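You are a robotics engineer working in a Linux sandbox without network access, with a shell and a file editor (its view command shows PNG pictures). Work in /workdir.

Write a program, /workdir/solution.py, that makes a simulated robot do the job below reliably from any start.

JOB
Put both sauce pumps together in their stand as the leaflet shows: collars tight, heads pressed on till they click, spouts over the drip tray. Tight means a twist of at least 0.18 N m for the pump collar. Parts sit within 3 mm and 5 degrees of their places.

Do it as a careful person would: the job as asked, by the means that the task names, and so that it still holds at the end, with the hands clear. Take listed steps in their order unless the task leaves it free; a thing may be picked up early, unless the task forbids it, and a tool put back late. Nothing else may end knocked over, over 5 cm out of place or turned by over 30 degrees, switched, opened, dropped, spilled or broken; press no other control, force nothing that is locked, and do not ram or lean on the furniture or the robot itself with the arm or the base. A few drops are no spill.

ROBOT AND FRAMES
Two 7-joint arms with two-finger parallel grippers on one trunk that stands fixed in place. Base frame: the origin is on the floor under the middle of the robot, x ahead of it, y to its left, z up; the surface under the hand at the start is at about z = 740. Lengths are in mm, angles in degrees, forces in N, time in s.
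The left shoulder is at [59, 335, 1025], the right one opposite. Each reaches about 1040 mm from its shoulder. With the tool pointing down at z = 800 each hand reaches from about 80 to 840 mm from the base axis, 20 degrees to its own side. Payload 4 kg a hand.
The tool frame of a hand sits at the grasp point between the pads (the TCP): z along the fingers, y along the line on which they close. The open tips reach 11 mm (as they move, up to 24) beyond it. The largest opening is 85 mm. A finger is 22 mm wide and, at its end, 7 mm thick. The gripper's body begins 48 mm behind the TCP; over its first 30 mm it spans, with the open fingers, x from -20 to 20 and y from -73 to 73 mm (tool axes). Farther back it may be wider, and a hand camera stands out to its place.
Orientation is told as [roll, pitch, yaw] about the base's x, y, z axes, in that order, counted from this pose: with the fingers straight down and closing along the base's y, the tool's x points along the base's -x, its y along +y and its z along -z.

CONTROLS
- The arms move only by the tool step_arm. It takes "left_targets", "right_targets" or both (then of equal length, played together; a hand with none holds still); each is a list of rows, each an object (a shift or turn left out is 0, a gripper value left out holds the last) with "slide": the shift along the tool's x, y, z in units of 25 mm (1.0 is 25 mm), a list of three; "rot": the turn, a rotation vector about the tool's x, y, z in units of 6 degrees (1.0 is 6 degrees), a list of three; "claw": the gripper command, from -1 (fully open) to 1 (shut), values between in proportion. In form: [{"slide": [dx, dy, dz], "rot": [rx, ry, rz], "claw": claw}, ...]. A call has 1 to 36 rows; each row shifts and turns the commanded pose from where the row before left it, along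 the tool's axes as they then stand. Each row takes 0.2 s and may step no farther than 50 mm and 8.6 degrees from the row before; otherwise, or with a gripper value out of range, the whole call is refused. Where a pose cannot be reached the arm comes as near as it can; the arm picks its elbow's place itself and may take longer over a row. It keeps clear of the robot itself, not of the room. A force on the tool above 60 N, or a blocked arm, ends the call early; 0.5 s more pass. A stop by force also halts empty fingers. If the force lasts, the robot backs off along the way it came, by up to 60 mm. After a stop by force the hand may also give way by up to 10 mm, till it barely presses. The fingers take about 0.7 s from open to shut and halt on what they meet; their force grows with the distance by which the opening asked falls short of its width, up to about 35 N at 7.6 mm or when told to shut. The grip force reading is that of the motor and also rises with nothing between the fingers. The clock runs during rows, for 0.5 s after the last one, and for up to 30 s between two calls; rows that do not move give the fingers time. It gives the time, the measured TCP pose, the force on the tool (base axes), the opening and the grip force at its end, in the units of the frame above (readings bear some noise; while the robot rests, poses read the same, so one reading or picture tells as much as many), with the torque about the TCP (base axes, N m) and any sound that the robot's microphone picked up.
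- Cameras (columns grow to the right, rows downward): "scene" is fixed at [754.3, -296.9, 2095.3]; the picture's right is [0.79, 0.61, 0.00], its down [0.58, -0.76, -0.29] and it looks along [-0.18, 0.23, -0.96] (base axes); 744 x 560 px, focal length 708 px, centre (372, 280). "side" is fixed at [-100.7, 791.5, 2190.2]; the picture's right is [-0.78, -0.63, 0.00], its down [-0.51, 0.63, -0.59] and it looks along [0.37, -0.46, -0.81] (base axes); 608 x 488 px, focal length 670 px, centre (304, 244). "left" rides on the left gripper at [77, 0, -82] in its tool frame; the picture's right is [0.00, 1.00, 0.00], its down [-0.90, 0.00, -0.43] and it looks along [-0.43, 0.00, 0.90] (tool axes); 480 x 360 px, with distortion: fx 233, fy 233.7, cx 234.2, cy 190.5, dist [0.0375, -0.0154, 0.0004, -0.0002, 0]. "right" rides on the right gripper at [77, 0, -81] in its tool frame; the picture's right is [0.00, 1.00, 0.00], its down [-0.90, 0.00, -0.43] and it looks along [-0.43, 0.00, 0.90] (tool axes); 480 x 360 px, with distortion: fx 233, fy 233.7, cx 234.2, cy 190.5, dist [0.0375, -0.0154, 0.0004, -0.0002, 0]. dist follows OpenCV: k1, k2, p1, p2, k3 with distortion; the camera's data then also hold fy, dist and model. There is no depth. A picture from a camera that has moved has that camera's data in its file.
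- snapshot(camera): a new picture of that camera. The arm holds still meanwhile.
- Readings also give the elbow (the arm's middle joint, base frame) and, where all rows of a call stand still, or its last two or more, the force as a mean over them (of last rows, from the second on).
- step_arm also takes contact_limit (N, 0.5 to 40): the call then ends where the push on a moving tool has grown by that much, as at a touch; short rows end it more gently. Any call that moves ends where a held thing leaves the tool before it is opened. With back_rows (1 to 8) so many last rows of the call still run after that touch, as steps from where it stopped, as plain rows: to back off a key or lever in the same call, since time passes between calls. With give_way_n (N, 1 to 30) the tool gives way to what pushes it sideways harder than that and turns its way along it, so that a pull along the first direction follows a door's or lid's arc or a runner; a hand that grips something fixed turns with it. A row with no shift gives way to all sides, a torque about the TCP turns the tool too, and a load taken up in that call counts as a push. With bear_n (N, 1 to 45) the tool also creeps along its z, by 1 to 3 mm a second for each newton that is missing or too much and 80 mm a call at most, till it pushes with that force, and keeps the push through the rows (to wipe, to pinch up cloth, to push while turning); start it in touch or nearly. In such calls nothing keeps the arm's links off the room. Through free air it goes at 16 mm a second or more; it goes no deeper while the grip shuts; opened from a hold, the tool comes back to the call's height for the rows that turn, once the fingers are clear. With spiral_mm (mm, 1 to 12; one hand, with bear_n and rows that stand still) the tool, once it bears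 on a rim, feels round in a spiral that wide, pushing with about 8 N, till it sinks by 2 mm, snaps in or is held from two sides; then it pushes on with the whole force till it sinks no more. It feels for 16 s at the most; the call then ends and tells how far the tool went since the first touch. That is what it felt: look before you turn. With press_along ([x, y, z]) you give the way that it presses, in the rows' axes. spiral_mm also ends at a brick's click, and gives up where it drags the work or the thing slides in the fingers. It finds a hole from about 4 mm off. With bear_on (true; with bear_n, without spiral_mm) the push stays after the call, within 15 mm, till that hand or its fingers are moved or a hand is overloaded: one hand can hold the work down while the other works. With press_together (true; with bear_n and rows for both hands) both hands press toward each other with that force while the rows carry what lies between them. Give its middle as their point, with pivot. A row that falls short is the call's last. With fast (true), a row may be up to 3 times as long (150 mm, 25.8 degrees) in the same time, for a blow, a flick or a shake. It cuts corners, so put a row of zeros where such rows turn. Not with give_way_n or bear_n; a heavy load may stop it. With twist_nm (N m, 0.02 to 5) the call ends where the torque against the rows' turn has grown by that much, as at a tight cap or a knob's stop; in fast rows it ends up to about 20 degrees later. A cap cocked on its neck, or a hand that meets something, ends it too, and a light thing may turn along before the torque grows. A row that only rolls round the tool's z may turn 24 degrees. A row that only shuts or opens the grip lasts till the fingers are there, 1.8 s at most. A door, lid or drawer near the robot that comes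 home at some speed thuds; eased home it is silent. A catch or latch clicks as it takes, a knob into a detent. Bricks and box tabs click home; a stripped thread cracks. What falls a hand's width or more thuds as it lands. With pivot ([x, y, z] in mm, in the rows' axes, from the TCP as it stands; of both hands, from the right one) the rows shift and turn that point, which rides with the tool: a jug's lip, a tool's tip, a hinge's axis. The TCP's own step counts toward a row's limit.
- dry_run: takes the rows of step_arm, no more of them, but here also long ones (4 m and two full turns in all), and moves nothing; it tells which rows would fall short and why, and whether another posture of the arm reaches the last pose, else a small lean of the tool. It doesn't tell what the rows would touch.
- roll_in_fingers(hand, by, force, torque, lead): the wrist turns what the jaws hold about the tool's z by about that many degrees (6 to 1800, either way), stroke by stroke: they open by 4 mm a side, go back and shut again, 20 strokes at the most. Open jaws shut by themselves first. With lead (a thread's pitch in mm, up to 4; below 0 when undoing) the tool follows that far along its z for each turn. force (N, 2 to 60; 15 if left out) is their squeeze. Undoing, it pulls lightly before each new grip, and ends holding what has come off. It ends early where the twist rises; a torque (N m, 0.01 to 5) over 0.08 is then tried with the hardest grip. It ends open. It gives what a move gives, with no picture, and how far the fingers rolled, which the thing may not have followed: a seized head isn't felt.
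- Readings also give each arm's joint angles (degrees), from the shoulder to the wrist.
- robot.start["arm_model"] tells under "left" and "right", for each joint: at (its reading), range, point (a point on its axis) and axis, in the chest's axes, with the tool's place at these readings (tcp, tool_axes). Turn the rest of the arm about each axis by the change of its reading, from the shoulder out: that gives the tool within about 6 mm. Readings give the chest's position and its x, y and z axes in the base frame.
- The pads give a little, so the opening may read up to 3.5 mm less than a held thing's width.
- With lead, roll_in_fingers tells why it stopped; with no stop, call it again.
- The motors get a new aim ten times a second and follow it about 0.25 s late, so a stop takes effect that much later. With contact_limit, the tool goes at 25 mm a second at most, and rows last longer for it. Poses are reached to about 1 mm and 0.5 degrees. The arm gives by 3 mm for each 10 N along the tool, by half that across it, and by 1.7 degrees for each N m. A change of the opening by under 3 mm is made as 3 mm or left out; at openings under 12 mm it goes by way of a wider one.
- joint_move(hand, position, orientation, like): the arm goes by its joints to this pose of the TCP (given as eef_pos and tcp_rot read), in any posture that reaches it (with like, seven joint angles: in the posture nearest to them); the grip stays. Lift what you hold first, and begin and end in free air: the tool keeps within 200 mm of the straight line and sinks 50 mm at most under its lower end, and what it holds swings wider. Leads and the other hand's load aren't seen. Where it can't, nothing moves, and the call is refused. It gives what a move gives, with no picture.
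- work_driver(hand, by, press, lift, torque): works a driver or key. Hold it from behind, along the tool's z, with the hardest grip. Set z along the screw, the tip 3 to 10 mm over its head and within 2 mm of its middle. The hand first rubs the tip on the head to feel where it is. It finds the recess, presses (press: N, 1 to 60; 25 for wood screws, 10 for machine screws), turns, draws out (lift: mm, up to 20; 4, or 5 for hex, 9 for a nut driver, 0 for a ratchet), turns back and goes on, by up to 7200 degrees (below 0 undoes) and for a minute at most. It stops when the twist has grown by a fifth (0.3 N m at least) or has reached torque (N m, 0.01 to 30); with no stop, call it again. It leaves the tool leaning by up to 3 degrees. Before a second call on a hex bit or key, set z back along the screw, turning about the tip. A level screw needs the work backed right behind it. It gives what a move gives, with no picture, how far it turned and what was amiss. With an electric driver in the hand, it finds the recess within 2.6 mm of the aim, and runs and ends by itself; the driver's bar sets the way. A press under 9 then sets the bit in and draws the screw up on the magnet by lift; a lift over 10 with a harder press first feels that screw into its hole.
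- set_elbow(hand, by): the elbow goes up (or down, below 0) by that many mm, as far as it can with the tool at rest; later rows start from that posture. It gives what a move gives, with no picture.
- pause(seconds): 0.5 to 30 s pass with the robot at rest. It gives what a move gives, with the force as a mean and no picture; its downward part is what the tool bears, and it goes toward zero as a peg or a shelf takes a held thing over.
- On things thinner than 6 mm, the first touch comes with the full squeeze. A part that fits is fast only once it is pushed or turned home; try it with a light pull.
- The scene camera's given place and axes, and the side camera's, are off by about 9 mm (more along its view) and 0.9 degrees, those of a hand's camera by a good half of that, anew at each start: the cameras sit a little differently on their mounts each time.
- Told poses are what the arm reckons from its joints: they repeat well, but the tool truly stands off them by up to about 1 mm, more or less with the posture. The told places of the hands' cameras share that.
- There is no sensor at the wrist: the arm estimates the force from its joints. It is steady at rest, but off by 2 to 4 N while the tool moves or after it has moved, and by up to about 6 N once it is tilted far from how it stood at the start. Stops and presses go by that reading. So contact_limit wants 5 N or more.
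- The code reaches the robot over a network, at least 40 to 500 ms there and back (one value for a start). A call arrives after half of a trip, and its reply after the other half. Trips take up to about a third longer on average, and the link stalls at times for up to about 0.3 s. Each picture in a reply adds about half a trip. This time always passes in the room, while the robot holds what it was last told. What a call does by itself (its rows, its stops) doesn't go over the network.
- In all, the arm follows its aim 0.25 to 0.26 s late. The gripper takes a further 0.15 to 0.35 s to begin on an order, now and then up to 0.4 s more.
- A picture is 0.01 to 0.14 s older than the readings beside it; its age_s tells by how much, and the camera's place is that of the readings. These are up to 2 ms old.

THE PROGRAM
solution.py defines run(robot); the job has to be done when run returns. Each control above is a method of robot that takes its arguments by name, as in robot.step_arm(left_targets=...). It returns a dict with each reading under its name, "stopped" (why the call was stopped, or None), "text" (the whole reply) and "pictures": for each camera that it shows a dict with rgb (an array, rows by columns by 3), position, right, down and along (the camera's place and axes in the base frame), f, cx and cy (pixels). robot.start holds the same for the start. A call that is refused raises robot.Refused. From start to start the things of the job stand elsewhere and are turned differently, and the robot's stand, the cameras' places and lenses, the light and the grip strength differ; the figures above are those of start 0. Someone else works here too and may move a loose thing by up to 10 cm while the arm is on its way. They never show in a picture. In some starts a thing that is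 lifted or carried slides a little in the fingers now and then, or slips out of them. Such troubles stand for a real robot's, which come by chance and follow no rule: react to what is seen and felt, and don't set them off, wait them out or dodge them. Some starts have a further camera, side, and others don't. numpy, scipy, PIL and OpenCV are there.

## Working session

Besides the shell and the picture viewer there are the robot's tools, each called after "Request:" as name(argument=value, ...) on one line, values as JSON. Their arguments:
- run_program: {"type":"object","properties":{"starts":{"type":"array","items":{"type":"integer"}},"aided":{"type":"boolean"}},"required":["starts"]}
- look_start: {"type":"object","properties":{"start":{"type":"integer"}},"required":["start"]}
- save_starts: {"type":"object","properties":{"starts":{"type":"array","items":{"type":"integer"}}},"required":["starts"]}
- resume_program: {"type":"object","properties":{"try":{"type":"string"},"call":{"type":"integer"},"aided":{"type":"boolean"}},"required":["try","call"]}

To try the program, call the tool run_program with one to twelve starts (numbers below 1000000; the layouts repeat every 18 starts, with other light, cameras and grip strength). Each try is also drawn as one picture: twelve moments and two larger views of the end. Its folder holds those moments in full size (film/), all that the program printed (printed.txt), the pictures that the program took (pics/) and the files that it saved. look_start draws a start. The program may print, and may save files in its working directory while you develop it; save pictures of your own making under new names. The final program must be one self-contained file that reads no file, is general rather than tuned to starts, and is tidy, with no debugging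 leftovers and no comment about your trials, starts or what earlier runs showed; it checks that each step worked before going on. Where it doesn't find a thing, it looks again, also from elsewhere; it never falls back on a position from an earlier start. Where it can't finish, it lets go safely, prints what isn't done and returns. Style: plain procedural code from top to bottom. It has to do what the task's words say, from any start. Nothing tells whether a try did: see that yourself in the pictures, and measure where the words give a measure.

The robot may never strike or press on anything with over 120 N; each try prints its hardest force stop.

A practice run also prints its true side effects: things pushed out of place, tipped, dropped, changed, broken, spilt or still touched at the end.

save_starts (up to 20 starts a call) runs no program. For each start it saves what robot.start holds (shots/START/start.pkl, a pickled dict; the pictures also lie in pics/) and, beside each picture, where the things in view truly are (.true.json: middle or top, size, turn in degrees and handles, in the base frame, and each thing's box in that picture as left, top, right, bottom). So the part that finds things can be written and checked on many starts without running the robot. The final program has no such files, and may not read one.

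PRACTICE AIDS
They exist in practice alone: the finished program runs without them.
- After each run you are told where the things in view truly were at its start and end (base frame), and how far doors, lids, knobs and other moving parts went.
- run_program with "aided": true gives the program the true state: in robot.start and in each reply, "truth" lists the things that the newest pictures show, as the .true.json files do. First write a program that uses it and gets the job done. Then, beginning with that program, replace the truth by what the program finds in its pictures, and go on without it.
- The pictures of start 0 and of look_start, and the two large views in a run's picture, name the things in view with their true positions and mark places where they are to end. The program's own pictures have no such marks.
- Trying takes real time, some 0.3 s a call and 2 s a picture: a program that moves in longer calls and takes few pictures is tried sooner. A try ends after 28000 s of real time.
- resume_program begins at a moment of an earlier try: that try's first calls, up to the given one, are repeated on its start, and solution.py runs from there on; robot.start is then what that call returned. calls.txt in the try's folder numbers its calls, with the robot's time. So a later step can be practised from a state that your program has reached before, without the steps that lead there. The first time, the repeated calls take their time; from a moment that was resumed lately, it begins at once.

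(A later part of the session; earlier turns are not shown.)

```bash
cd /workdir && cat src/c_shape.py src/d_see.py
```

```text
# ---------------------------------------------------------------- shapes

def box(width, depth, bottom, top, x=0.0, y=0.0, edges='tbs', hole=None):
    """A solid; edges names those that show in pictures: top, bottom, sides."""
    return dict(T=shift(x, y, (bottom + top) / 2), half=np.array([width, depth, top - bottom]) / 2,
                round=False, edges=edges, hole=hole)


def rod(radius, bottom, top, x=0.0, y=0.0, edges='tbs', hole=None):
    return dict(box(2 * radius, 2 * radius, bottom, top, x, y, edges, hole), round=True)


def pipe(radius, start, end):
    start, end = np.array(start, float), np.array(end, float)
    return dict(rod(radius, 0, norm(end - start), edges='s'), T=frame(X, unit(end - start), (start + end) / 2))


def rectangle(width, depth, z, x, y):
    return box(width, depth, z, z, x, y, 't')


def line(a, b, gap):
    count = max(2, int(norm(b - a) / gap))
    return a + np.outer(np.arange(count) + 0.5, b - a) / count, np.tile(unit(b - a), (count, 1))


def creases(solid, gap):
    """Points on the sharp edges of a solid, with the directions of these edges."""
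    a, b, c = solid['half']
    levels = [z for z, name in ((c, 't'), (-c, 'b')) if name in solid['edges']]
    pieces = []
    if solid['round']:
        t = np.linspace(0, 2 * np.pi, max(12, int(2 * np.pi * a / gap)), endpoint=False)
        ring = np.c_[np.cos(t), np.sin(t), 0 * t]
        pieces += [(a * ring + z * Z, np.cross(Z, ring)) for z in levels]
    else:
        corners = np.array([[a, b, 0], [-a, b, 0], [-a, -b, 0], [a, -b, 0]])
        for i, corner in enumerate(corners):
            pieces += [line(corner + z * Z, corners[i - 1] + z * Z, gap) for z in levels]
            if 's' in solid['edges']:
                pieces.append(line(corner - c * Z, corner + c * Z, gap))
    return [(apply(solid['T'], p), t @ solid['T'][:3, :3].T) for p, t in pieces]


def filling(solid, gap, inset):
    """A lattice of points through a solid, kept back from its outer faces by inset."""
    half = np.maximum(solid['half'] - inset, 0)
    steps = [np.linspace(-h, h, 1 + int(np.ceil(2 * h / gap))) for h in half]
    points = np.stack(np.meshgrid(*steps), -1).reshape(-1, 3)
    if solid['round']:
        points[:, :2] *= (abs(points[:, :2]).max(1) / (norm(points[:, :2], axis=1) + 1e-9))[:, None]
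    points = apply(solid['T'], points)
    if solid['hole']:
        hole = solid['hole']
        local = abs(apply(inv(hole['T']), points)) / (hole['half'] + 1e-6)
        across = norm(local[:, :2], axis=1) if hole['round'] else local[:, :2].max(1)
        points = points[(across >= 1) | (local[:, 2] > 1)]
    return points


def spread(points, count=60):
    """So many of the points, each as far as can be from those before it."""
    chosen, distance = [0], np.inf
    while len(chosen) < count:
        distance = np.minimum(distance, norm(points - points[chosen[-1]], axis=1))
        chosen.append(distance.argmax())
    return points[chosen]


def shape(solids, gap=2.0, ball=False):
    holes = [s['hole'] or box(0, 0, 0, 0) for s in solids]
    pieces = [piece for s in solids for q in (s, s['hole']) if q for piece in creases(q, gap)]
    both = solids + holes
    inside = np.vstack([filling(s, max(3, s['half'].max() / 12), 2) for s in solids])
    whole = np.vstack([filling(s, max(5, s['half'].max() / 7), 0) for s in solids])
    return dict(solids=solids, gap=gap, ball=ball, creases=pieces,
                into=inv(np.array([s['T'] for s in both])), half=np.array([s['half'] for s in both]),
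                round=np.array([s['round'] for s in both]),
                inside=spread(inside), bulk=whole, middle=whole.mean(0),
                corners=np.vstack([apply(s['T'], s['half'] * lattice(*[(-1, 1)] * 3)) for s in solids]))


def hidden(model, points, eye):
    """Which points the model hides from the eye; both are given in the model's frame."""
    count = len(model['solids'])
    half = (model['half'] + np.repeat([-0.08, 0.08], count)[:, None]).clip(0)[:, None]
    p = points @ model['into'][:, :3, :3].transpose(0, 2, 1) + model['into'][:, None, :3, 3]
    d = (model['into'][:, :3, :3] @ eye + model['into'][:, :3, 3])[:, None] - p + 1e-9
    near, far = -p / d - half / abs(d), -p / d + half / abs(d)
    a = d[..., 0] ** 2 + d[..., 1] ** 2
    b = (p[..., 0] * d[..., 0] + p[..., 1] * d[..., 1]) / a
    root = np.sqrt((b * b - (p[..., 0] ** 2 + p[..., 1] ** 2 - half[..., 0] ** 2) / a).clip(0))
    circle = model['round'][:, None]
    enter = np.maximum(np.where(circle, -b - root, np.maximum(near[..., 0], near[..., 1])), near[..., 2]).clip(0)
    leave = np.minimum(np.where(circle, -b + root, np.minimum(far[..., 0], far[..., 1])), far[..., 2]).clip(None, 1)
    in_hole = np.minimum(leave[:count], leave[count:]) - np.maximum(enter[:count], enter[count:])
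    return (leave[:count] - enter[:count] - in_hole.clip(0) > 1e-4).any(0)


def clearance(model, points):
    """How far each of the points, given in the model's frame, lies outside it; holes count as filled."""
    count = len(model['solids'])
    p = abs(points @ model['into'][:count, :3, :3].transpose(0, 2, 1) + model['into'][:count, None, :3, 3])
    p[model['round'][:count], :, :2] = norm(p[model['round'][:count], :, :2], axis=2, keepdims=True) * [1, 0]
    p -= model['half'][:count, None]
    return (norm(p.clip(0), axis=2) + p.max(2).clip(None, 0)).min(0)


def outline(model, eye):
    """The model's edges as the eye sees them: points and directions."""
    if model['ball']:
        along = unit(eye)
        facing = frame(unit(np.cross(along, X + 0.01 * Y)), along, (0, 0, 0))
        return creases(dict(rod(7, 0, 0, edges='t'), T=facing), 1.5)[0]
    pieces = list(model['creases'])
    for solid, into in zip(model['solids'], model['into']):
        if solid['round'] and 's' in solid['edges']:
            radius, _, half = solid['half']
            x, y, _ = apply(into, eye)
            for sign in (1, -1):
                t = np.arctan2(y, x) + sign * np.arccos(min(1, radius / np.hypot(x, y)))
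                ends = apply(solid['T'], np.array([[radius * np.cos(t), radius * np.sin(t), z] for z in (-half, half)]))
                pieces.append(line(*ends, model['gap']))
    points, directions = (np.vstack(column) for column in zip(*pieces))
    seen = ~hidden(model, points, eye)
    return points[seen], directions[seen]


def fingertip(width):
    """How far the fingers reach beyond the TCP."""
    return np.sqrt(57.5 ** 2 - (np.clip(width, 0, 86) / 2 - 5.5) ** 2) - 33


def gripper(shut, opened):
    """The space that the hand takes while its fingers go between two openings; the first nine boxes show in its pictures."""
    tip, inner, outer = fingertip(shut), shut / 2, opened / 2
    back = fingertip(opened)
    fingers = [box(across, outer + out - inner + inward, rear, front, y=side * (outer + out + inner - inward) / 2)
               for across, inward, out, rear, front in ((22, 0, 7, back - 7, tip), (22, 0, 13, back - 38, tip - 7),
                                                        (39, 8, 15, back - 55, tip - 38), (27, 0, 31, back - 68, tip - 44))
               for side in (1, -1)]
    return fingers + [box(39, 2 * min(outer + 48, 73), -95, back - 68), box(76, 88, -150, -85),
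                      box(26, 60, -120, -76, x=-45), box(62, 34, -112, -73, x=69),
                      box(135, 100, -180, -143, x=18), box(104, 104, -370, -150)]


POCKET_X, POCKET_Y, TRAY_Y = 48.0, 37.2, -53.8
JAR = shape([box(54, 74, 0, 78, hole=box(48.7, 69.5, 3, 78))], 3)
SHAPE = {
    'stand': shape([box(181, 163.6, 0, 8.3, edges='t'), rectangle(155.3, 46.5, 12.2, 0, TRAY_Y),
                    box(159.3, 51.4, 8.3, 12.2, 0, TRAY_Y, '', box(151.4, 42.7, 8.3, 12.2, 0, TRAY_Y, 'b'))] +
                   [s for x in (-POCKET_X, POCKET_X) for s in (
                       box(66.1, 86, 8.3, 45, x, POCKET_Y, hole=box(56.2, 76, 8.3, 45, x, POCKET_Y, 'b')),
                       rectangle(59.7, 79.5, 45, x, POCKET_Y), rectangle(65.1, 16.9, 8.4, x, -16.9))], 4),
    'strawberry jar': JAR,
    'chocolate jar': JAR,
    'lid': shape([box(47, 67, 0, 6), box(58, 78, 6, 8.3, edges='tb'), rod(15.6, 8.3, 24, hole=rod(12, 0, 24))]),
    'barrel': shape([rod(10.9, 0, 85), rod(15, 85, 93, hole=rod(8.7, 85, 93, edges='t'))]),
    'ball': shape([rod(6, -5, 5, edges='')], ball=True),
    'plunger': shape([rod(6.4, 0, 13), rod(5.8, 13, 62.8, edges='s'), rod(13.5, 62.8, 66.5),
                      rod(5.6, 66.5, 91), rod(4, 91, 102)]),
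    'collar': shape([rod(21, 0, 26.6, hole=rod(7, 0, 26.6, edges='t'))]),
    'head': shape([rod(11.7, 0, 22), rod(17, 22, 26.3), pipe(3.8, (0, -11.7, 17), (0, -83.6, 14.3)),
                   pipe(3.8, (0, -83.6, 14.3), (0, -85.5, 4.2))]),
    'tray': shape([box(149.3, 39.8, 0.8, 17)], 3),
}
for hand in HANDS:
    out = 65 * SIDE[hand]
    SHAPE[hand + ' mat'] = shape([box(328, 207, 0, 10, edges='t'), rod(9, 10, 14, 15, -out, 't', rod(6, 10, 14, 15, -out, 't')),
                                  rod(16, 10, 38, 15, out, 'ts', rod(12, 10, 38, 15, out, 't')),
                                  rod(12.5, 10, 38, 15, 0, 'ts', rod(8, 10, 38, 15, 0, 't'))], 3)

# ---------------------------------------------------------------- pictures

mount = {hand: np.eye(4) for hand in HANDS}     # how each hand camera sits off its told place


def make_view(picture, hand, tool_pose, width):
    K = np.array([[picture['f'], 0, picture['cx']], [0, picture.get('fy', picture['f']), picture['cy']], [0, 0, 1]])
    rgb = np.asarray(picture['rgb'], np.uint8)
    maps = cv2.initUndistortRectifyMap(K, np.array(picture.get('dist', np.zeros(5)), float), None, K,
                                       rgb.shape[1::-1], cv2.CV_32FC1)
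    rgb = cv2.remap(rgb, *maps, cv2.INTER_CUBIC, borderMode=cv2.BORDER_REPLICATE)
    smooth = cv2.GaussianBlur(rgb.astype(np.float32), (0, 0), 0.6)
    mixed = smooth @ np.array([[0.33, 0.8, 0.4], [0.34, -0.8, 0.4], [0.33, 0, -0.8]], np.float32)
    gx, gy = cv2.Scharr(mixed, -1, 1, 0, scale=1 / 32), cv2.Scharr(mixed, -1, 0, 1, scale=1 / 32)
    tensor = np.dstack([(gx * gx).sum(2), (gx * gy).sum(2), (gy * gy).sum(2)])
    tensor /= (cv2.GaussianBlur(smooth.mean(2), (0, 0), 8)[..., None] + 30) ** 2
    told = shift(*picture['position'])
    told[:3, :3] = Rotation.from_matrix(np.array([picture[k] for k in ('right', 'down', 'along')]).T).as_matrix()
    lines = np.dstack([tensor[..., 0] - tensor[..., 2], 2 * tensor[..., 1]])
    lines = cv2.GaussianBlur(lines / (norm(lines, axis=2, keepdims=True) + 0.03 ** 2), (0, 0), 1.0)
    return dict(hand=hand, K=K, told=told, own=np.eye(4), tool=tool_pose, rgb=rgb, tensor=tensor, lines=lines,
                fingers=shape(gripper(width, width + 1)[:9], 1000))


def camera(view):
    return view['told'] @ mount[view['hand']] @ view['own']


def project(view, points):
    """Pixels of points given in the camera's frame."""
    K = view['K']
    return points[..., :2] / np.maximum(points[..., 2:], 1) * [K[0, 0], K[1, 1]] + K[:2, 2]


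def sample(image, pixels, how=cv2.INTER_LINEAR):
    return cv2.remap(image, pixels.astype(np.float32), None, how)


def body(kind, pose):
    return dict(kind=kind, T=pose)


def middle(thing):
    return apply(thing['T'], SHAPE[thing['kind']]['middle'])


def bulk(thing):
    return apply(thing['T'], SHAPE[thing['kind']]['bulk'])


def visible_edges(view, thing, others=()):
    """The thing's edge points that the view shows: in its own frame, as pixels, and their normals there."""
    cam = camera(view)
    relative = inv(cam) @ thing['T']
    points, directions = outline(SHAPE[thing['kind']], inv(relative)[:3, 3])
    pixels = project(view, apply(relative, points))
    keep = (pixels > 4).all(1) & (pixels < np.array(view['rgb'].shape[1::-1]) - 5).all(1)
    covers = [(view['fingers'], view['tool'])] + [(SHAPE[o['kind']], o['T']) for o in others if o is not thing]
    for model, pose in covers:
        if keep.any():
            keep[keep] = ~hidden(model, apply(inv(pose) @ thing['T'], points[keep]), apply(inv(pose), cam[:3, 3]))
    points, pixels = points[keep], pixels[keep]
    along = unit(project(view, apply(relative, points + 0.1 * directions[keep])) - pixels)
    return points, pixels, along[:, ::-1] * [1, -1]


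def match_edges(view, pixels, normals, blur):
    """For each pixel, how far along its normal the picture has an edge, and how surely."""
    steps = np.arange(-int(3 * blur + 2), int(3 * blur + 2) + 0.1, 0.5)
    J = sample(view['tensor'], pixels[:, None] + steps[:, None] * normals[:, None], cv2.INTER_CUBIC)
    nx, ny = normals[:, :1], normals[:, 1:]
    across = J[..., 0] * nx ** 2 + 2 * J[..., 1] * nx * ny + J[..., 2] * ny ** 2
    strength = (across - 4 * (J[..., 0] + J[..., 2] - across)).clip(0)[:, 1:-1]
    g = np.sqrt(across.clip(1e-9))
    a, b, c = g[:, :-2], g[:, 1:-1], g[:, 2:]
    peak = (b > a) & (b >= c)
    place = steps[1:-1] + np.where(peak, 0.25 * (a - c) / np.minimum(a - 2 * b + c, -1e-9), 0)
    weight = peak * strength / (strength + 0.02 ** 2) * np.exp(-0.5 * (place / blur) ** 2)
    total = weight.sum(1)
    return (weight * place).sum(1) / (total + 1e-9), total


def edge_equations(view, thing, others, blur):
    """Pixel errors of a thing's edges, their weights, and how they change as the thing or the camera moves."""
    points, pixels, normals = visible_edges(view, thing, others)
    if len(points) < 5:
        return np.zeros(0), np.zeros(0), np.zeros((0, 6)), np.zeros((0, 6))
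    errors, sureness = match_edges(view, pixels, normals, blur)
    relative = inv(camera(view)) @ thing['T']
    seen = apply(relative, points)
    g = normals * view['K'].diagonal()[:2] / seen[:, 2:]
    g = np.c_[g, -(g * seen[:, :2]).sum(1) / seen[:, 2]]
    h = g @ relative[:3, :3]
    return (errors, sureness, np.c_[h, np.radians(np.cross(points, h))], -np.c_[g, np.radians(np.cross(seen, g))])


def fit(thing, views, blurs, slack, others=(), home=None, about=None):
    """Moves a thing onto its edges in the views and returns the share of its outline that they bear out.

    slack tells how far (mm and degrees, in the frame about) it is expected to lie from the pose home.
    """
    home = thing['T'] if home is None else home
    M = inv(shift(*middle(thing)) if about is None else about) @ thing['T']
    carry = np.block([[M[:3, :3], np.radians(np.cross(M[:3, 3], M[:3, :3], axisb=0).T)], [np.zeros((3, 3)), M[:3, :3]]])
    prior = carry.T @ np.diag(1 / np.array(slack, float) ** 2) @ carry
    support = 0.0
    for blur in blurs:
        errors, sureness, J, _ = (np.concatenate(c) for c in zip(*(edge_equations(v, thing, others, blur) for v in views)))
        if len(errors) < 8:
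            return 0.0
        weights = sureness / (sureness + 0.15) / (0.6 + 0.3 * blur) ** 2
        pull = J.T @ (weights * errors) + prior @ motion(inv(thing['T']) @ home)
        thing['T'] = thing['T'] @ nudge(np.linalg.solve(J.T @ (J * weights[:, None]) + prior, pull))
        support = np.minimum(sureness, 1).mean()
    return support


def shifted_pixels(view, points, shifts):
    """Pixels (shift, point) of points in the base frame under each of the shifts."""
    into = view['K'] @ inv(camera(view))[:3]
    a, b = (points @ into[:, :3].T + into[:, 3]).astype(np.float32), (shifts @ into[:, :3].T).astype(np.float32)
    depth = np.maximum(a[:, 2] + b[:, 2:], 1)
    return cv2.merge([(a[:, i] + b[:, i:i + 1]) / depth for i in (0, 1)])


def edge_scores(thing, views, shifts, others=(), most=70):
    """How well the thing's edges lie along those of the views, under each of the shifts."""
    total, count = np.zeros(len(shifts)), 20
    for view in views:
        points, _, normals = visible_edges(view, thing, others)
        if len(points) > 5:
            every = 1 + len(points) // most
            points, (nx, ny) = points[::every], normals[::every].T
            lines = sample(view['lines'], shifted_pixels(view, apply(thing['T'], points), shifts))
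            total += lines.reshape(len(shifts), -1) @ np.c_[nx * nx - ny * ny, 2 * nx * ny].ravel().astype(np.float32)
            count += len(points)
    return total / count


def calibrate(views, things, slacks, blurs):
    """Fits the cameras' mounts together with things that lie still on the table."""
    homes = [np.eye(4)] * (2 + len(views)) + [t['T'] for t in things]
    prior = 1 / np.concatenate([[4, 4, 8, 0.4, 0.4, 0.4]] * 2 + [[0.4, 0.4, 0.4, 0.06, 0.06, 0.06]] * len(views) + slacks) ** 2
    for blur in blurs:
        poses = [mount[hand] for hand in HANDS] + [v['own'] for v in views] + [t['T'] for t in things]
        A = np.diag(prior)
        b = prior * np.concatenate([motion(inv(pose) @ home) for pose, home in zip(poses, homes)])
        for (i, view), (j, thing) in itertools.product(enumerate(views, 2), enumerate(things, 2 + len(views))):
            errors, sureness, by_thing, by_camera = edge_equations(view, thing, things, blur)
            weights = sureness / (sureness + 0.15) / (1 + 0.5 * blur) ** 2
            J = np.c_[by_camera, by_camera, by_thing]
            at = (6 * np.array([[HANDS.index(view['hand'])], [i], [j]]) + np.arange(6)).ravel()
            A[np.ix_(at, at)] += J.T @ (J * weights[:, None])
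            b[at] += J.T @ (weights * errors)
        poses = [pose @ nudge(d) for pose, d in zip(poses, np.linalg.solve(A, b).reshape(-1, 6))]
        mount.update(zip(HANDS, poses))
        for view, pose in zip(views, poses[2:]):
            view['own'] = pose
        for thing, pose in zip(things, poses[2 + len(views):]):
            thing['T'] = pose


def spot(stand, view):
    """Where a view that may be well off its told place shows the stand: the support and the pose."""
    shifts = lattice(np.arange(-24, 25, 2), np.arange(-24, 25, 2), np.arange(-10, 11, 5))
    tries = []
    for yaw in (-2, 0, 2):
        seen = body('stand', stand['T'] @ turn(Z, yaw))
        seen['T'] = shift(*shifts[edge_scores(seen, [view], shifts, most=200).argmax()]) @ seen['T']
        tries.append((fit(seen, [view], (2, 1.5, 1.5, 1, 1, 1, 0.7, 0.7), (5, 5, 5, 0.6, 0.6, 2)), seen['T']))
    return max(tries, key=lambda t: t[0])
```

```bash
cd /workdir && cat src/e_find.py
```

```text
# ---------------------------------------------------------------- colours

# Each material's red against green, blue against green and brightness, as logarithms and
# relative to the wood of the table; then the spreads of the three.
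PAINTS = {
    'wood': [(0, 0, 0, 0.04, 0.07, 0.4)],
    'mat': [(-0.32, 0.38, 0, 0.022, 0.022, 0.45)],
    'grey': [(-0.235, 0.335, -0.3, 0.022, 0.025, 0.9), (-0.235, 0.33, -1.7, 0.06, 0.06, 0.5)],
    'cream': [(-0.21, 0.28, 0.25, 0.025, 0.03, 0.45)],
    'red': [(1.3, 0.35, -1.9, 0.45, 0.25, 0.7), (0.3, 0.33, -0.7, 0.3, 0.07, 0.5)],
    'brown': [(0.33, -0.08, -1.5, 0.14, 0.12, 0.6), (-0.03, 0.2, -0.8, 0.1, 0.07, 0.4)],
    'blue': [(-0.75, 0.85, -0.5, 0.22, 0.2, 0.5)],
}
wood = {}       # the table's colour in each camera


def balance_white(view):
    light = np.log(view['rgb'][:230:2, ::2].reshape(-1, 3) + 4.0)
    red, green, blue = light.T
    light = light[(red - green > 0.1) & (green - blue > 0.25) & (green > 3.6)]
    wood[view['hand']] = np.median(light - light[:, 1:2], 0) + np.median(light[:, 1])


def paints(view):
    """For each material, how likely each pixel shows it (at half size); 'any' is 0 where the hand is in the way."""
    if 'paints' not in view:
        light = np.log(cv2.pyrDown(view['rgb'].astype(np.float32)) + 4) - wood[view['hand']]
        tint = light @ np.array([[1, 0, 0], [-1, -1, 1], [0, 1, 0]])
        likely = {name: sum((1 + (((tint - row[:3]) / row[3:]) ** 2).sum(2) / 4) ** -4 / np.prod(row[3:]) for row in rows)
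                  for name, rows in PAINTS.items()}
        free = np.ones(light.shape[:2], np.float32)
        free[:3] = 0
        for corners in apply(inv(camera(view)) @ view['tool'], view['fingers']['corners']).reshape(-1, 8, 3):
            cv2.fillConvexPoly(free, cv2.convexHull(np.int32(project(view, corners) / 2)), 0)
        total = sum(likely.values())
        share = {name: (free * p / total).astype(np.float32) for name, p in likely.items()}
        view['paints'] = dict(any=free, ground=share['wood'] + share['mat'], mat=share['mat'], red=share['red'], brown=share['brown'],
                              blue=share['blue'], pale=share['grey'] + share['cream'] + 0.4 * share['brown'])
    return view['paints']


def paint_share(views, paint, points, shifts):
    """For each shift and point, the share of the views that show this material there."""
    found, seen = 0, 0.2
    for view in views:
        pixels = shifted_pixels(view, points, shifts) / 2
        found = found + sample(paints(view)[paint], pixels)
        seen = seen + sample(paints(view)['any'], pixels)
    return found / seen


# ---------------------------------------------------------------- finding things

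# Each kind's material, the turn about its z that changes nothing, and the ways it can lie (turns about x and y).
KINDS = {
    'stand': ('pale', 360, [(0, 0)]),
    'left mat': ('mat', 360, [(0, 0)]),
    'right mat': ('mat', 360, [(0, 0)]),
    'strawberry jar': ('red', 180, [(0, 0), (90, 0), (0, 90), (180, 0)]),
    'chocolate jar': ('brown', 180, [(0, 0), (90, 0), (0, 90), (180, 0)]),
    'tray': ('pale', 180, [(0, 0), (90, 0), (180, 0)]),
    'lid': ('pale', 180, [(0, 0), (180, 0)]),
    'head': ('pale', 360, [(0, 0), (180, 0), (0, 76), (0, -76)]),
    'barrel': ('pale', 0, [(0, 0), (87, 0), (180, 0)]),
    'collar': ('pale', 0, [(0, 0), (90, 0), (180, 0)]),
    'plunger': ('pale', 0, [(0, 0), (84, 0)]),
    'ball': ('blue', 0, [(0, 0)]),
}
FLAT = ('stand', 'left mat', 'right mat')
CELL, CORNER, FAR_CORNER = 5.0, np.array([180, -570, TABLE + 5]), (870, 540)    # the grid over the table


def resting(kind, rest):
    """The pose of a thing that lies in this way with its middle over the origin."""
    thing = body(kind, turn(X, rest[0]) @ turn(Y, rest[1]))
    return shift(*-middle(thing)[:2], -bulk(thing)[:, 2].min()) @ thing['T']


def surroundings(thing):
    """Points within a thing, and points just beside it as seen from above."""
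    inside = apply(thing['T'], SHAPE[thing['kind']]['inside'])
    points = np.vstack([bulk(thing)[::3] + 11 * turn(Z, a)[:3, 0] for a in range(0, 360, 45)])
    points = points[cKDTree(bulk(thing)[:, :2]).query(points[:, :2])[0] > 8]
    return inside, spread(points)


def guesses(kind, rest, volume, count):
    """The poses at which the form of a kind best fills a volume of its material."""
    found = []
    margin = 44
    padded = np.pad(volume, ((0, 0), (margin, margin), (margin, margin)))
    layers, rows, columns = volume.shape
    pose = resting(kind, rest)
    inside, beside = surroundings(body(kind, pose))
    period = KINDS[kind][1] if rest[0] % 180 == rest[1] == 0 else 360
    radius = min(norm(inside[:, :2], axis=1).max(), 110)
    yaws = np.linspace(0, period, 1 + int(np.radians(period) * radius / 7), endpoint=False)
    for yaw in range(-10, 11, 2) if 'mat' in kind else yaws:
        score = np.zeros((rows, columns), np.float32)
        for points, weight in ((inside, 1 / 60), (beside, -0.6 / 60)):
            cells = np.rint(apply(turn(Z, yaw), points) / CELL).astype(int) + [margin, margin, 0]
            score += weight * sum(padded[min(k, layers - 1), i:i + rows, j:j + columns] for i, j, k in cells)
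        for i, j in np.argwhere((score >= cv2.dilate(score, np.ones((5, 5)))) & (score > max(0.15, 0.4 * score.max()))):
            found.append((score[i, j], shift(*CORNER + CELL * np.array([i, j, 0])) @ turn(Z, yaw) @ pose))
    kept, forms = [], []
    for _, pose in sorted(found, key=lambda f: -f[0])[:30 * count]:
        form = apply(pose, SHAPE[kind]['inside'])
        if len(kept) < count and all(norm(form - other, axis=1).mean() > 13 for other in forms):
            kept.append(body(kind, pose))
            forms.append(form)
    return kept


def showing(views, thing, most=4):
    """The views that show the thing best."""
    points = apply(thing['T'], SHAPE[thing['kind']]['inside'])
    shares = [sample(paints(v)['any'], shifted_pixels(v, points, np.zeros((1, 3))) / 2).mean() for v in views]
    worth = [share / norm(camera(v)[:3, 3] - points.mean(0)) for share, v in zip(shares, views)]
    return [views[i] for i in np.argsort(worth)[::-1][:most] if shares[i] > 0.3]


def colour_match(thing, views):
    inside, beside = (paint_share(views, KINDS[thing['kind']][0], p, np.zeros((1, 3))).mean() for p in surroundings(thing))
    return inside - 0.5 * beside


def overlap(thing, others):
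    """Whether the thing would lie within one of the others or within the table."""
    points = apply(thing['T'], SHAPE[thing['kind']]['inside'])
    return points[:, 2].min() < TABLE - 4 or any(
        (clearance(SHAPE[o['kind']], apply(inv(o['T']), points)) < 0).mean() > 0.35 for o in others if o is not thing)


def turned(thing, rotation):
    """The thing turned about its middle by a rotation vector of the base frame."""
    return body(thing['kind'], shift(*middle(thing)) @ turn(rotation, 1) @ shift(*-middle(thing)) @ thing['T'])


def on_table(T):
    return frame(unit(T[:3, 0] * [1, 1, 0]), Z, (T[0, 3], T[1, 3], TABLE))


def settle(tries, views, others, reach=9):
    """Of rough poses of a thing, the one that the views bear out best after a fit."""
    shifts = lattice(np.linspace(-reach, reach, 11), np.linspace(-reach, reach, 11), (-5, 0, 5))
    ranked = []
    for thing in tries:
        scores = edge_scores(thing, showing(views, thing), shifts)
        ranked.append((scores.max(), body(thing['kind'], shift(*shifts[scores.argmax()]) @ thing['T'])))
    best = dict(score=0)
    for _, thing in sorted(ranked, key=lambda r: -r[0])[:4]:
        seen_in = showing(views, thing)
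        if seen_in:
            near = [o for o in others if norm(middle(o) - middle(thing)) < 150]
            slack, home = (4, 4, 4, 4, 4, 4), thing['T']
            if thing['kind'] in FLAT:
                slack, home = (4, 4, 0.3, 0.05, 0.05, 4), on_table(home)
            support = fit(thing, seen_in, (1.5, 1.5, 1, 1, 1, 0.7, 0.7), slack, near, home)
            thing['parts'] = support, colour_match(thing, seen_in)
            thing['score'] = 0 if overlap(thing, near) else support + 0.3 * thing['parts'][1]
            best = max(best, thing, key=lambda t: t['score'])
    return best


def wobbles(thing, size):
    """The thing turned both ways and, unless it always lies flat, tilted to six sides."""
    if thing['kind'] in FLAT:
        return [turned(thing, a * Z) for a in np.linspace(-size, size, 10) / 3]
    return [turned(thing, size * axis) for axis in [turn(Z, a)[:3, 0] for a in range(0, 360, 60)] + [Z / 2, -Z / 2]]


def polish(best, views, others):
    for _ in range(3):
        better = settle(wobbles(best, 7), views, others, 6) if best['score'] else best
        if better['score'] < best['score'] + 0.03:
            break
        best = better
    return best


def disc(size):
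    return cv2.getStructuringElement(cv2.MORPH_ELLIPSE, (size, size))


def paint_volume(views, paint, layers=22):
    """The share of a material in a grid over the table: layers, then x, then y."""
    rows, columns = (np.arange(a, b, CELL) for a, b in zip(CORNER, FAR_CORNER))
    shifts = lattice(CORNER[2] + CELL * np.arange(layers), rows, [0])[:, [1, 2, 0]]
    return paint_share(views, paint, lattice([0], columns, [0]), shifts).reshape(layers, len(rows), -1)


def footprints(others, shape_of_map):
    """A map of the table with 1 where one of these things stands."""
    covered = np.zeros(shape_of_map, np.uint8)
    for other in others:
        if 'mat' not in other['kind']:
            cv2.fillConvexPoly(covered, cv2.convexHull(np.int32(np.rint((bulk(other) - CORNER)[:, 1::-1] / CELL))), 1)
    return covered


def table_edges(views):
    """The grid cells of the table's near, right and left edges."""
    bare = paint_volume(views, 'ground', 1)[0] > 0.6
    near = np.argmax(bare.mean(1) > 0.4)
    across = np.flatnonzero(np.convolve(bare[near:near + 80].mean(0) > 0.4, np.ones(7), 'same') > 3.5)
    return near, across[0], across[-1]


def clutter_map(views, others):
    """Where something big that is no part of the job stands on the table."""
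    ground = np.max([paint_volume([v], 'ground', 1)[0] for v in views], 0) > 0.5
    covered = np.uint8(~ground & (cv2.dilate(footprints(others, ground.shape), disc(5)) == 0))
    return covered & cv2.dilate(cv2.morphologyEx(covered, cv2.MORPH_OPEN, disc(19)), disc(11))


def search(kind, volume, views, others, doubt):
    """The best find of a kind; doubt is held against all ways of lying but upright."""
    def worth(thing):
        return thing['score'] and thing['score'] - doubt * (kind != 'ball' and thing['T'][2, 2] < 0.7)

    volume = volume * (1 - footprints(others, volume.shape[1:]))
    if 'mat' in kind:
        volume *= SIDE[kind.split()[0]] * np.arange(CORNER[1], FAR_CORNER[1], CELL) > 0
    upright, *fallen = KINDS[kind][2]
    tries = guesses(kind, upright, volume, 6 if kind in FLAT else 40)
    best = settle(tries, views, others)
    if best['score'] < 0.8 and kind != 'ball':
        tilted = [t for thing in tries[:8] for t in wobbles(thing, 22 if kind == 'collar' else 13)]
        best = max(best, settle(tilted, views, others), key=worth)
    best = polish(best, views, others)
    for rest in fallen:
        if worth(best) < 1.05 - 2 * doubt:
            best = max(best, polish(settle(guesses(kind, rest, volume, 10), views, others), views, others), key=worth)
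    return best
```

```bash
cd /workdir && cat src/f_plan.py
```

```text
# ---------------------------------------------------------------- room to move

things = []     # all that has been found; a part that is in its place has 'placed'
room = dict(clutter=np.zeros((0, 3)), wall=-480.0)
held = {}       # hand, part and the part's pose in the tool frame, while something is carried
hand_models = {}
OPENING = 13    # how much wider than a part the fingers open


def hand_model(width, spare=0):
    """The hand as it closes on something this wide, with its pads short of that by spare."""
    key = round(width), spare
    if key not in hand_models:
        hand_models[key] = shape(gripper(key[0] + spare, min(key[0] + OPENING, 85)), 1000)
    return hand_models[key]


def gap_to(model, T, points):
    """The least distance between a hand at this pose and any of the points, up to 25."""
    local = apply(inv(T), points)
    local = local[(local[:, 2] < 50) & (abs(local[:, 1]) < 100) & (abs(local[:, 0] - 22) < 103)]
    return min(clearance(model, local).min(), 25) if len(local) else 25


def gap_to_room(model, T):
    return min(gap_to(model, T, room['clutter']), apply(T, model['corners'])[:, 1].min() - room['wall'])


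def gap(model, T, points):
    """The least distance between a hand and the points, the room, the table and what lies flat on it."""
    corners = apply(T, model['corners'])
    flat = [clearance(SHAPE[t['kind']], apply(inv(t['T']), corners)).min() for t in things if t['kind'] in FLAT]
    return min([gap_to(model, T, points), gap_to_room(model, T), corners[:, 2].min() - TABLE] + flat)


def obstacles(near, but=None):
    """Points of the things round a place."""
    points = np.vstack([bulk(t) for t in things if t is not but])
    return points[(points[:, 2] > TABLE + 11) & (norm(points[:, :2] - near[:2], axis=1) < 380)]


def travel_level():
    return max([TABLE + 115] + [bulk(t)[:, 2].max() for t in things if t is not held.get('part')]) + 18


def raised(T, points, level):
    """Each pose lifted till all of these points of the tool frame lie over the level."""
    T = T.copy()
    T[..., 2, 3] = np.maximum(T[..., 2, 3], level - (T[..., 2, :3] @ points.T).min(-1))
    return T


def route(hand, start, goal, model, points, roll=None):
    """Up from the start, over all things and clear of the room, and down to the goal."""
    level = travel_level()
    first, last = raised(start, points, level), raised(goal, points, level)
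    way = [first]
    for T in sweep(hand, first, last, roll)[:-1]:
        T = raised(T, points, level)
        for _ in range(12):
            if min(gap_to_room(model, T) - 12, apply(T, points)[:, 1].min() - room['wall'] - 12) > 0:
                break
            T = shift(*10 * unit((np.array([420, 0, 0]) - T[:3, 3]) * [1, 1, 0])) @ T
        way.append(T)
    return way + [last, goal]


def carried(hand):
    """The hand as it is now, and its outermost points together with those of its load."""
    if held.get('hand') != hand:
        model = hand_model(reading[hand + '_width'] - OPENING)
        return model, model['corners']
    model = hand_model(reading[hand + '_width'])
    return model, np.vstack([model['corners'], apply(held['T'], SHAPE[held['part']['kind']]['bulk'])])


def travel(hand, goal):
    roll = SIDE[hand] * reading[hand + '_joint angles'][6]
    stopped = move(hand, *route(hand, aim[hand], goal, *carried(hand), roll))
    keep_elbow_up(hand)
    return stopped


def camera_over(x, y, z, yaw, lean):
    """The tool pose that brings the camera to a point; with a lean of 25 it looks straight down."""
    return shift(x, y, z) @ turn(Z, yaw) @ turn(Y, lean) @ DOWN @ shift(-77, 0, 82)


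def park(hand):
    T = camera_over(410, 340 * SIDE[hand], 1110, 180, 0)
    if norm(T - aim[hand]) > 10:
        travel(hand, T)


def take_turn(hand):
    """Clears the table for this hand."""
    park(OTHER[hand])


# ---------------------------------------------------------------- grips

STANDOFF = 55   # how far back along the fingers a grip begins


def grips(kind, point, width, yaws, tilts, depths, extra=0):
    """Ways to hold a part, each with the tool's pose in the part's frame.

    The pads touch at the point, where the part is this wide, one of the depths behind the fingertips.
    The hand is tilted off the part's z by an angle between the two tilts, and turned about it by one of the yaws.
    """
    found = []
    for yaw, tilt, depth in itertools.product(yaws, range(-165, 181, 15), depths):
        T = shift(*point) @ turn(Z, yaw) @ turn(Y, tilt) @ DOWN @ shift(z=depth - fingertip(width))
        if tilts[0] <= abs(tilt) <= tilts[1] and gap_to(hand_model(width, 4), T, SHAPE[kind]['bulk']) > 1.2:
            found.append(dict(T=T, width=width, point=np.array(point, float),
                              price=min(abs(tilt) / 20, 3) + depths[0] - depth + extra))
    return found


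JAR_GRIPS = grips('strawberry jar', (0, 0, 67), 54, [90], (0, 30), [12]) + \
    grips('strawberry jar', (0, 0, 67), 74, [0], (0, 30), [12], 2)
GRIPS = {
    'strawberry jar': JAR_GRIPS,
    'chocolate jar': JAR_GRIPS,
    'lid': grips('lid', (0, 0, 19), 32, range(0, 180, 15), (0, 30), [8, 5]),
    'barrel': grips('barrel', (0, 0, 89), 29.5, [0], (0, 75), [8, 5]) + grips('barrel', (0, 0, 40), 22, [0], (60, 120), [7], 2),
    'ball': [g for x in (0, 6, -6) for g in grips('ball', (x, 0, 0), 14, [0], (0, 0), [4.5, 3], abs(x) / 3)],
    'plunger': grips('plunger', (0, 0, 83), 11, [0], (0, 90), [10, 6]),
    'collar': grips('collar', (0, 0, 17), 42, [0], (0, 45), [9, 6]),
    'head': grips('head', (0, 0, 24), 33.5, range(0, 360, 15), (0, 45), [11, 7]),
    'tray': grips('tray', (64, 0, 16.5), 41, [0, 180], (45, 60), [4]) +
    [g for x in (0, 45) for g in grips('tray', (x, 0, 12), 41, [0], (0, 15), [6])],
}


def symmetries(kind):
    """The turns that leave a part as it is."""
    tilts = (0, -15, 15, -30, 30) if kind == 'ball' else (0,)
    return np.array([turn(Z, a) @ turn(Y, tilt) for a in range(0, 360, KINDS[kind][1] or 15) for tilt in tilts])


def holds(part, pose, choices, seated=False):
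    """For each choice of hand and grip, the ways to hold the part at this pose, on the table or in its place.

    Each way has the tool's pose, the poses in which the hand comes and goes over all things, empty and loaded,
    and the poses close to things that it passes. They are sorted by their strain.
    """
    found, level, kind = {}, travel_level(), part['kind']
    turns, centre = symmetries(kind), middle(body(kind, pose))
    points = obstacles(centre, part)
    for hand, number in choices:
        grip = GRIPS[kind][number]
        model = hand_model(grip['width'])
        load = np.vstack([model['corners'], apply(inv(grip['T']), SHAPE[kind]['corners'])])
        T = pose @ turns @ grip['T']
        back, waiting = T @ shift(z=-STANDOFF), T.copy()
        close = [T, shift(z=45) @ T]
        if seated:
            waiting[:, :3, 3] -= 45 * pose[:3, 1] if kind == 'tray' else 40 * unit(T[:, :3, 0] * [1, 1, 0])
            close = [T] + [shift(z=z) @ P for P in (back, waiting) for z in (15, 60, 105) if kind == 'tray']
        clear = [raised(back, model['corners'], level), raised(waiting, load, level), raised(T, load, level)]
        cost = strain(hand, np.array([T] + clear)).max(0) + 2 * (1 + T[:, 2, 2]) + grip['price'] / 2
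        cost[T[:, 2, 2] > (0.1 if seated else -0.4)] = np.inf
        ways = [dict(strain=cost[i], pose=pose @ turns[i], symmetry=turns[i], tool=T[i], empty=clear[0][i], loaded=clear[1][i],
                     close=[P[i] for P in close], clear=[P[i] for P in clear], model=model, points=points)
                for i in np.argsort(cost) if cost[i] < np.inf]
        if ways:
            found[hand, number] = ways
    return found


def crowding(way):
    """The price of how near the hand comes to things on this way."""
    least = 25
    for T in way['close']:
        least = min(least, gap(way['model'], T, way['points']))
        if least < 0.5:
            return np.inf
    least = min([least] + [gap_to_room(way['model'], T) - 4 for T in way['clear']])
    return 12 * np.exp(-least / 3) if least >= 0.5 else np.inf


def cheapest(ways):
    best = dict(price=np.inf)
    for way in ways:
        if way['strain'] >= best['price'] - 0.3:
            break
        if 'price' not in way:
            way['price'] = way['strain'] + crowding(way)
        best = min(best, way, key=lambda w: w['price'])
    return best


def joined(part, starts, ends, count):
    """The cheapest plans that take a part from one pose to another with one grip."""
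    plans = []
    for least, choice in sorted((starts[c][0]['strain'] + ends[c][0]['strain'], c) for c in starts if c in ends):
        if len(plans) >= count and least >= plans[count - 1]['price']:
            break
        start = cheapest(starts[choice])
        end = cheapest(ends[choice]) if start['price'] < np.inf else start
        if end['price'] < np.inf:
            plans.append(dict(price=start['price'] + end['price'], hand=choice[0], part=part,
                              grip=GRIPS[part['kind']][choice[1]], start=start, end=end))
            plans.sort(key=lambda plan: plan['price'])
    return plans


def feasible(plan):
    """Asks the robot whether the arm can go the whole way of a plan."""
    hand, a, b = plan['hand'], plan['start'], plan['end']
    take_turn(hand)
    there = sweep(hand, aim[hand], a['empty'], SIDE[hand] * reading[hand + '_joint angles'][6])
    across = sweep(hand, a['loaded'], b['loaded'])
    return in_reach(hand, there[::1 + len(there) // 12] + [a['empty'], a['tool'], a['loaded']] +
                    across[::1 + len(across) // 12] + [b['loaded'], b['tool'], b['empty']])


def free_places(part):
    """Poses in which the part would lie level and apart from all else, in no particular order."""
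    kind = part['kind']
    standing = np.vstack([bulk(t) for t in things if t is not part])
    standing = cKDTree(np.vstack([standing[standing[:, 2] > TABLE + 12], bulk(things[0]), room['clutter']])[:, :2])
    rests = [resting(kind, rest) for rest in KINDS[kind][2] if rest[0] != 180]
    places = lattice(range(340, 661, 40), range(-340, 341, 40), range(0, 360, 20), range(len(rests)))
    for x, y, yaw, rest in np.random.default_rng(0).permutation(places):
        pose = shift(x, y, TABLE) @ turn(Z, yaw) @ rests[int(rest)]
        points = apply(pose, SHAPE[kind]['inside'])
        under = np.min([clearance(SHAPE[t['kind']], apply(inv(t['T']), points * [1, 1, 0] + (TABLE + 5) * Z))
                        for t in things if 'mat' in t['kind']], 0)
        if points[:, 0].min() > room['near'] + 15 and standing.query(points[:, :2])[0].min() > 25:
            if under.max() < -4 or under.min() > 12:
                yield shift(z=10 * (under.max() < 0)) @ pose


def detours(part, starts, ends):
    """Plans that lay a part down where it can be taken anew for the goal."""
    starts, ends = ({c: ways for c, ways in options.items() if cheapest(ways)['price'] < np.inf} for options in (starts, ends))
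    plans = []
    for pose in itertools.islice(free_places(part), 400 * bool(starts and ends)):
        second = joined(part, holds(part, pose, ends), ends, 1)
        first = joined(part, starts, holds(part, pose, starts), 1) if second else []
        plans += [dict(plan, price=plan['price'] + second[0]['price'], detour=True) for plan in first[:1]]
        if len(plans) > 20:
            break
    return plans


def make_plan(parts, goal):
    """The best way to bring one of the parts to the goal, or else to where it can be taken anew for that."""
    choices = list(itertools.product(HANDS, range(len(GRIPS[parts[0]['kind']]))))
    options = [(part, holds(part, part['T'], [c for c in choices if SIDE[c[0]] * middle(part)[1] > -110]),
                holds(part, goal, choices, True)) for part in parts]
    for planner in (lambda *option: joined(*option, 8), detours):
        for plan in sorted([plan for option in options for plan in planner(*option)], key=lambda plan: plan['price']):
            if feasible(plan):
                return plan
    return None
```

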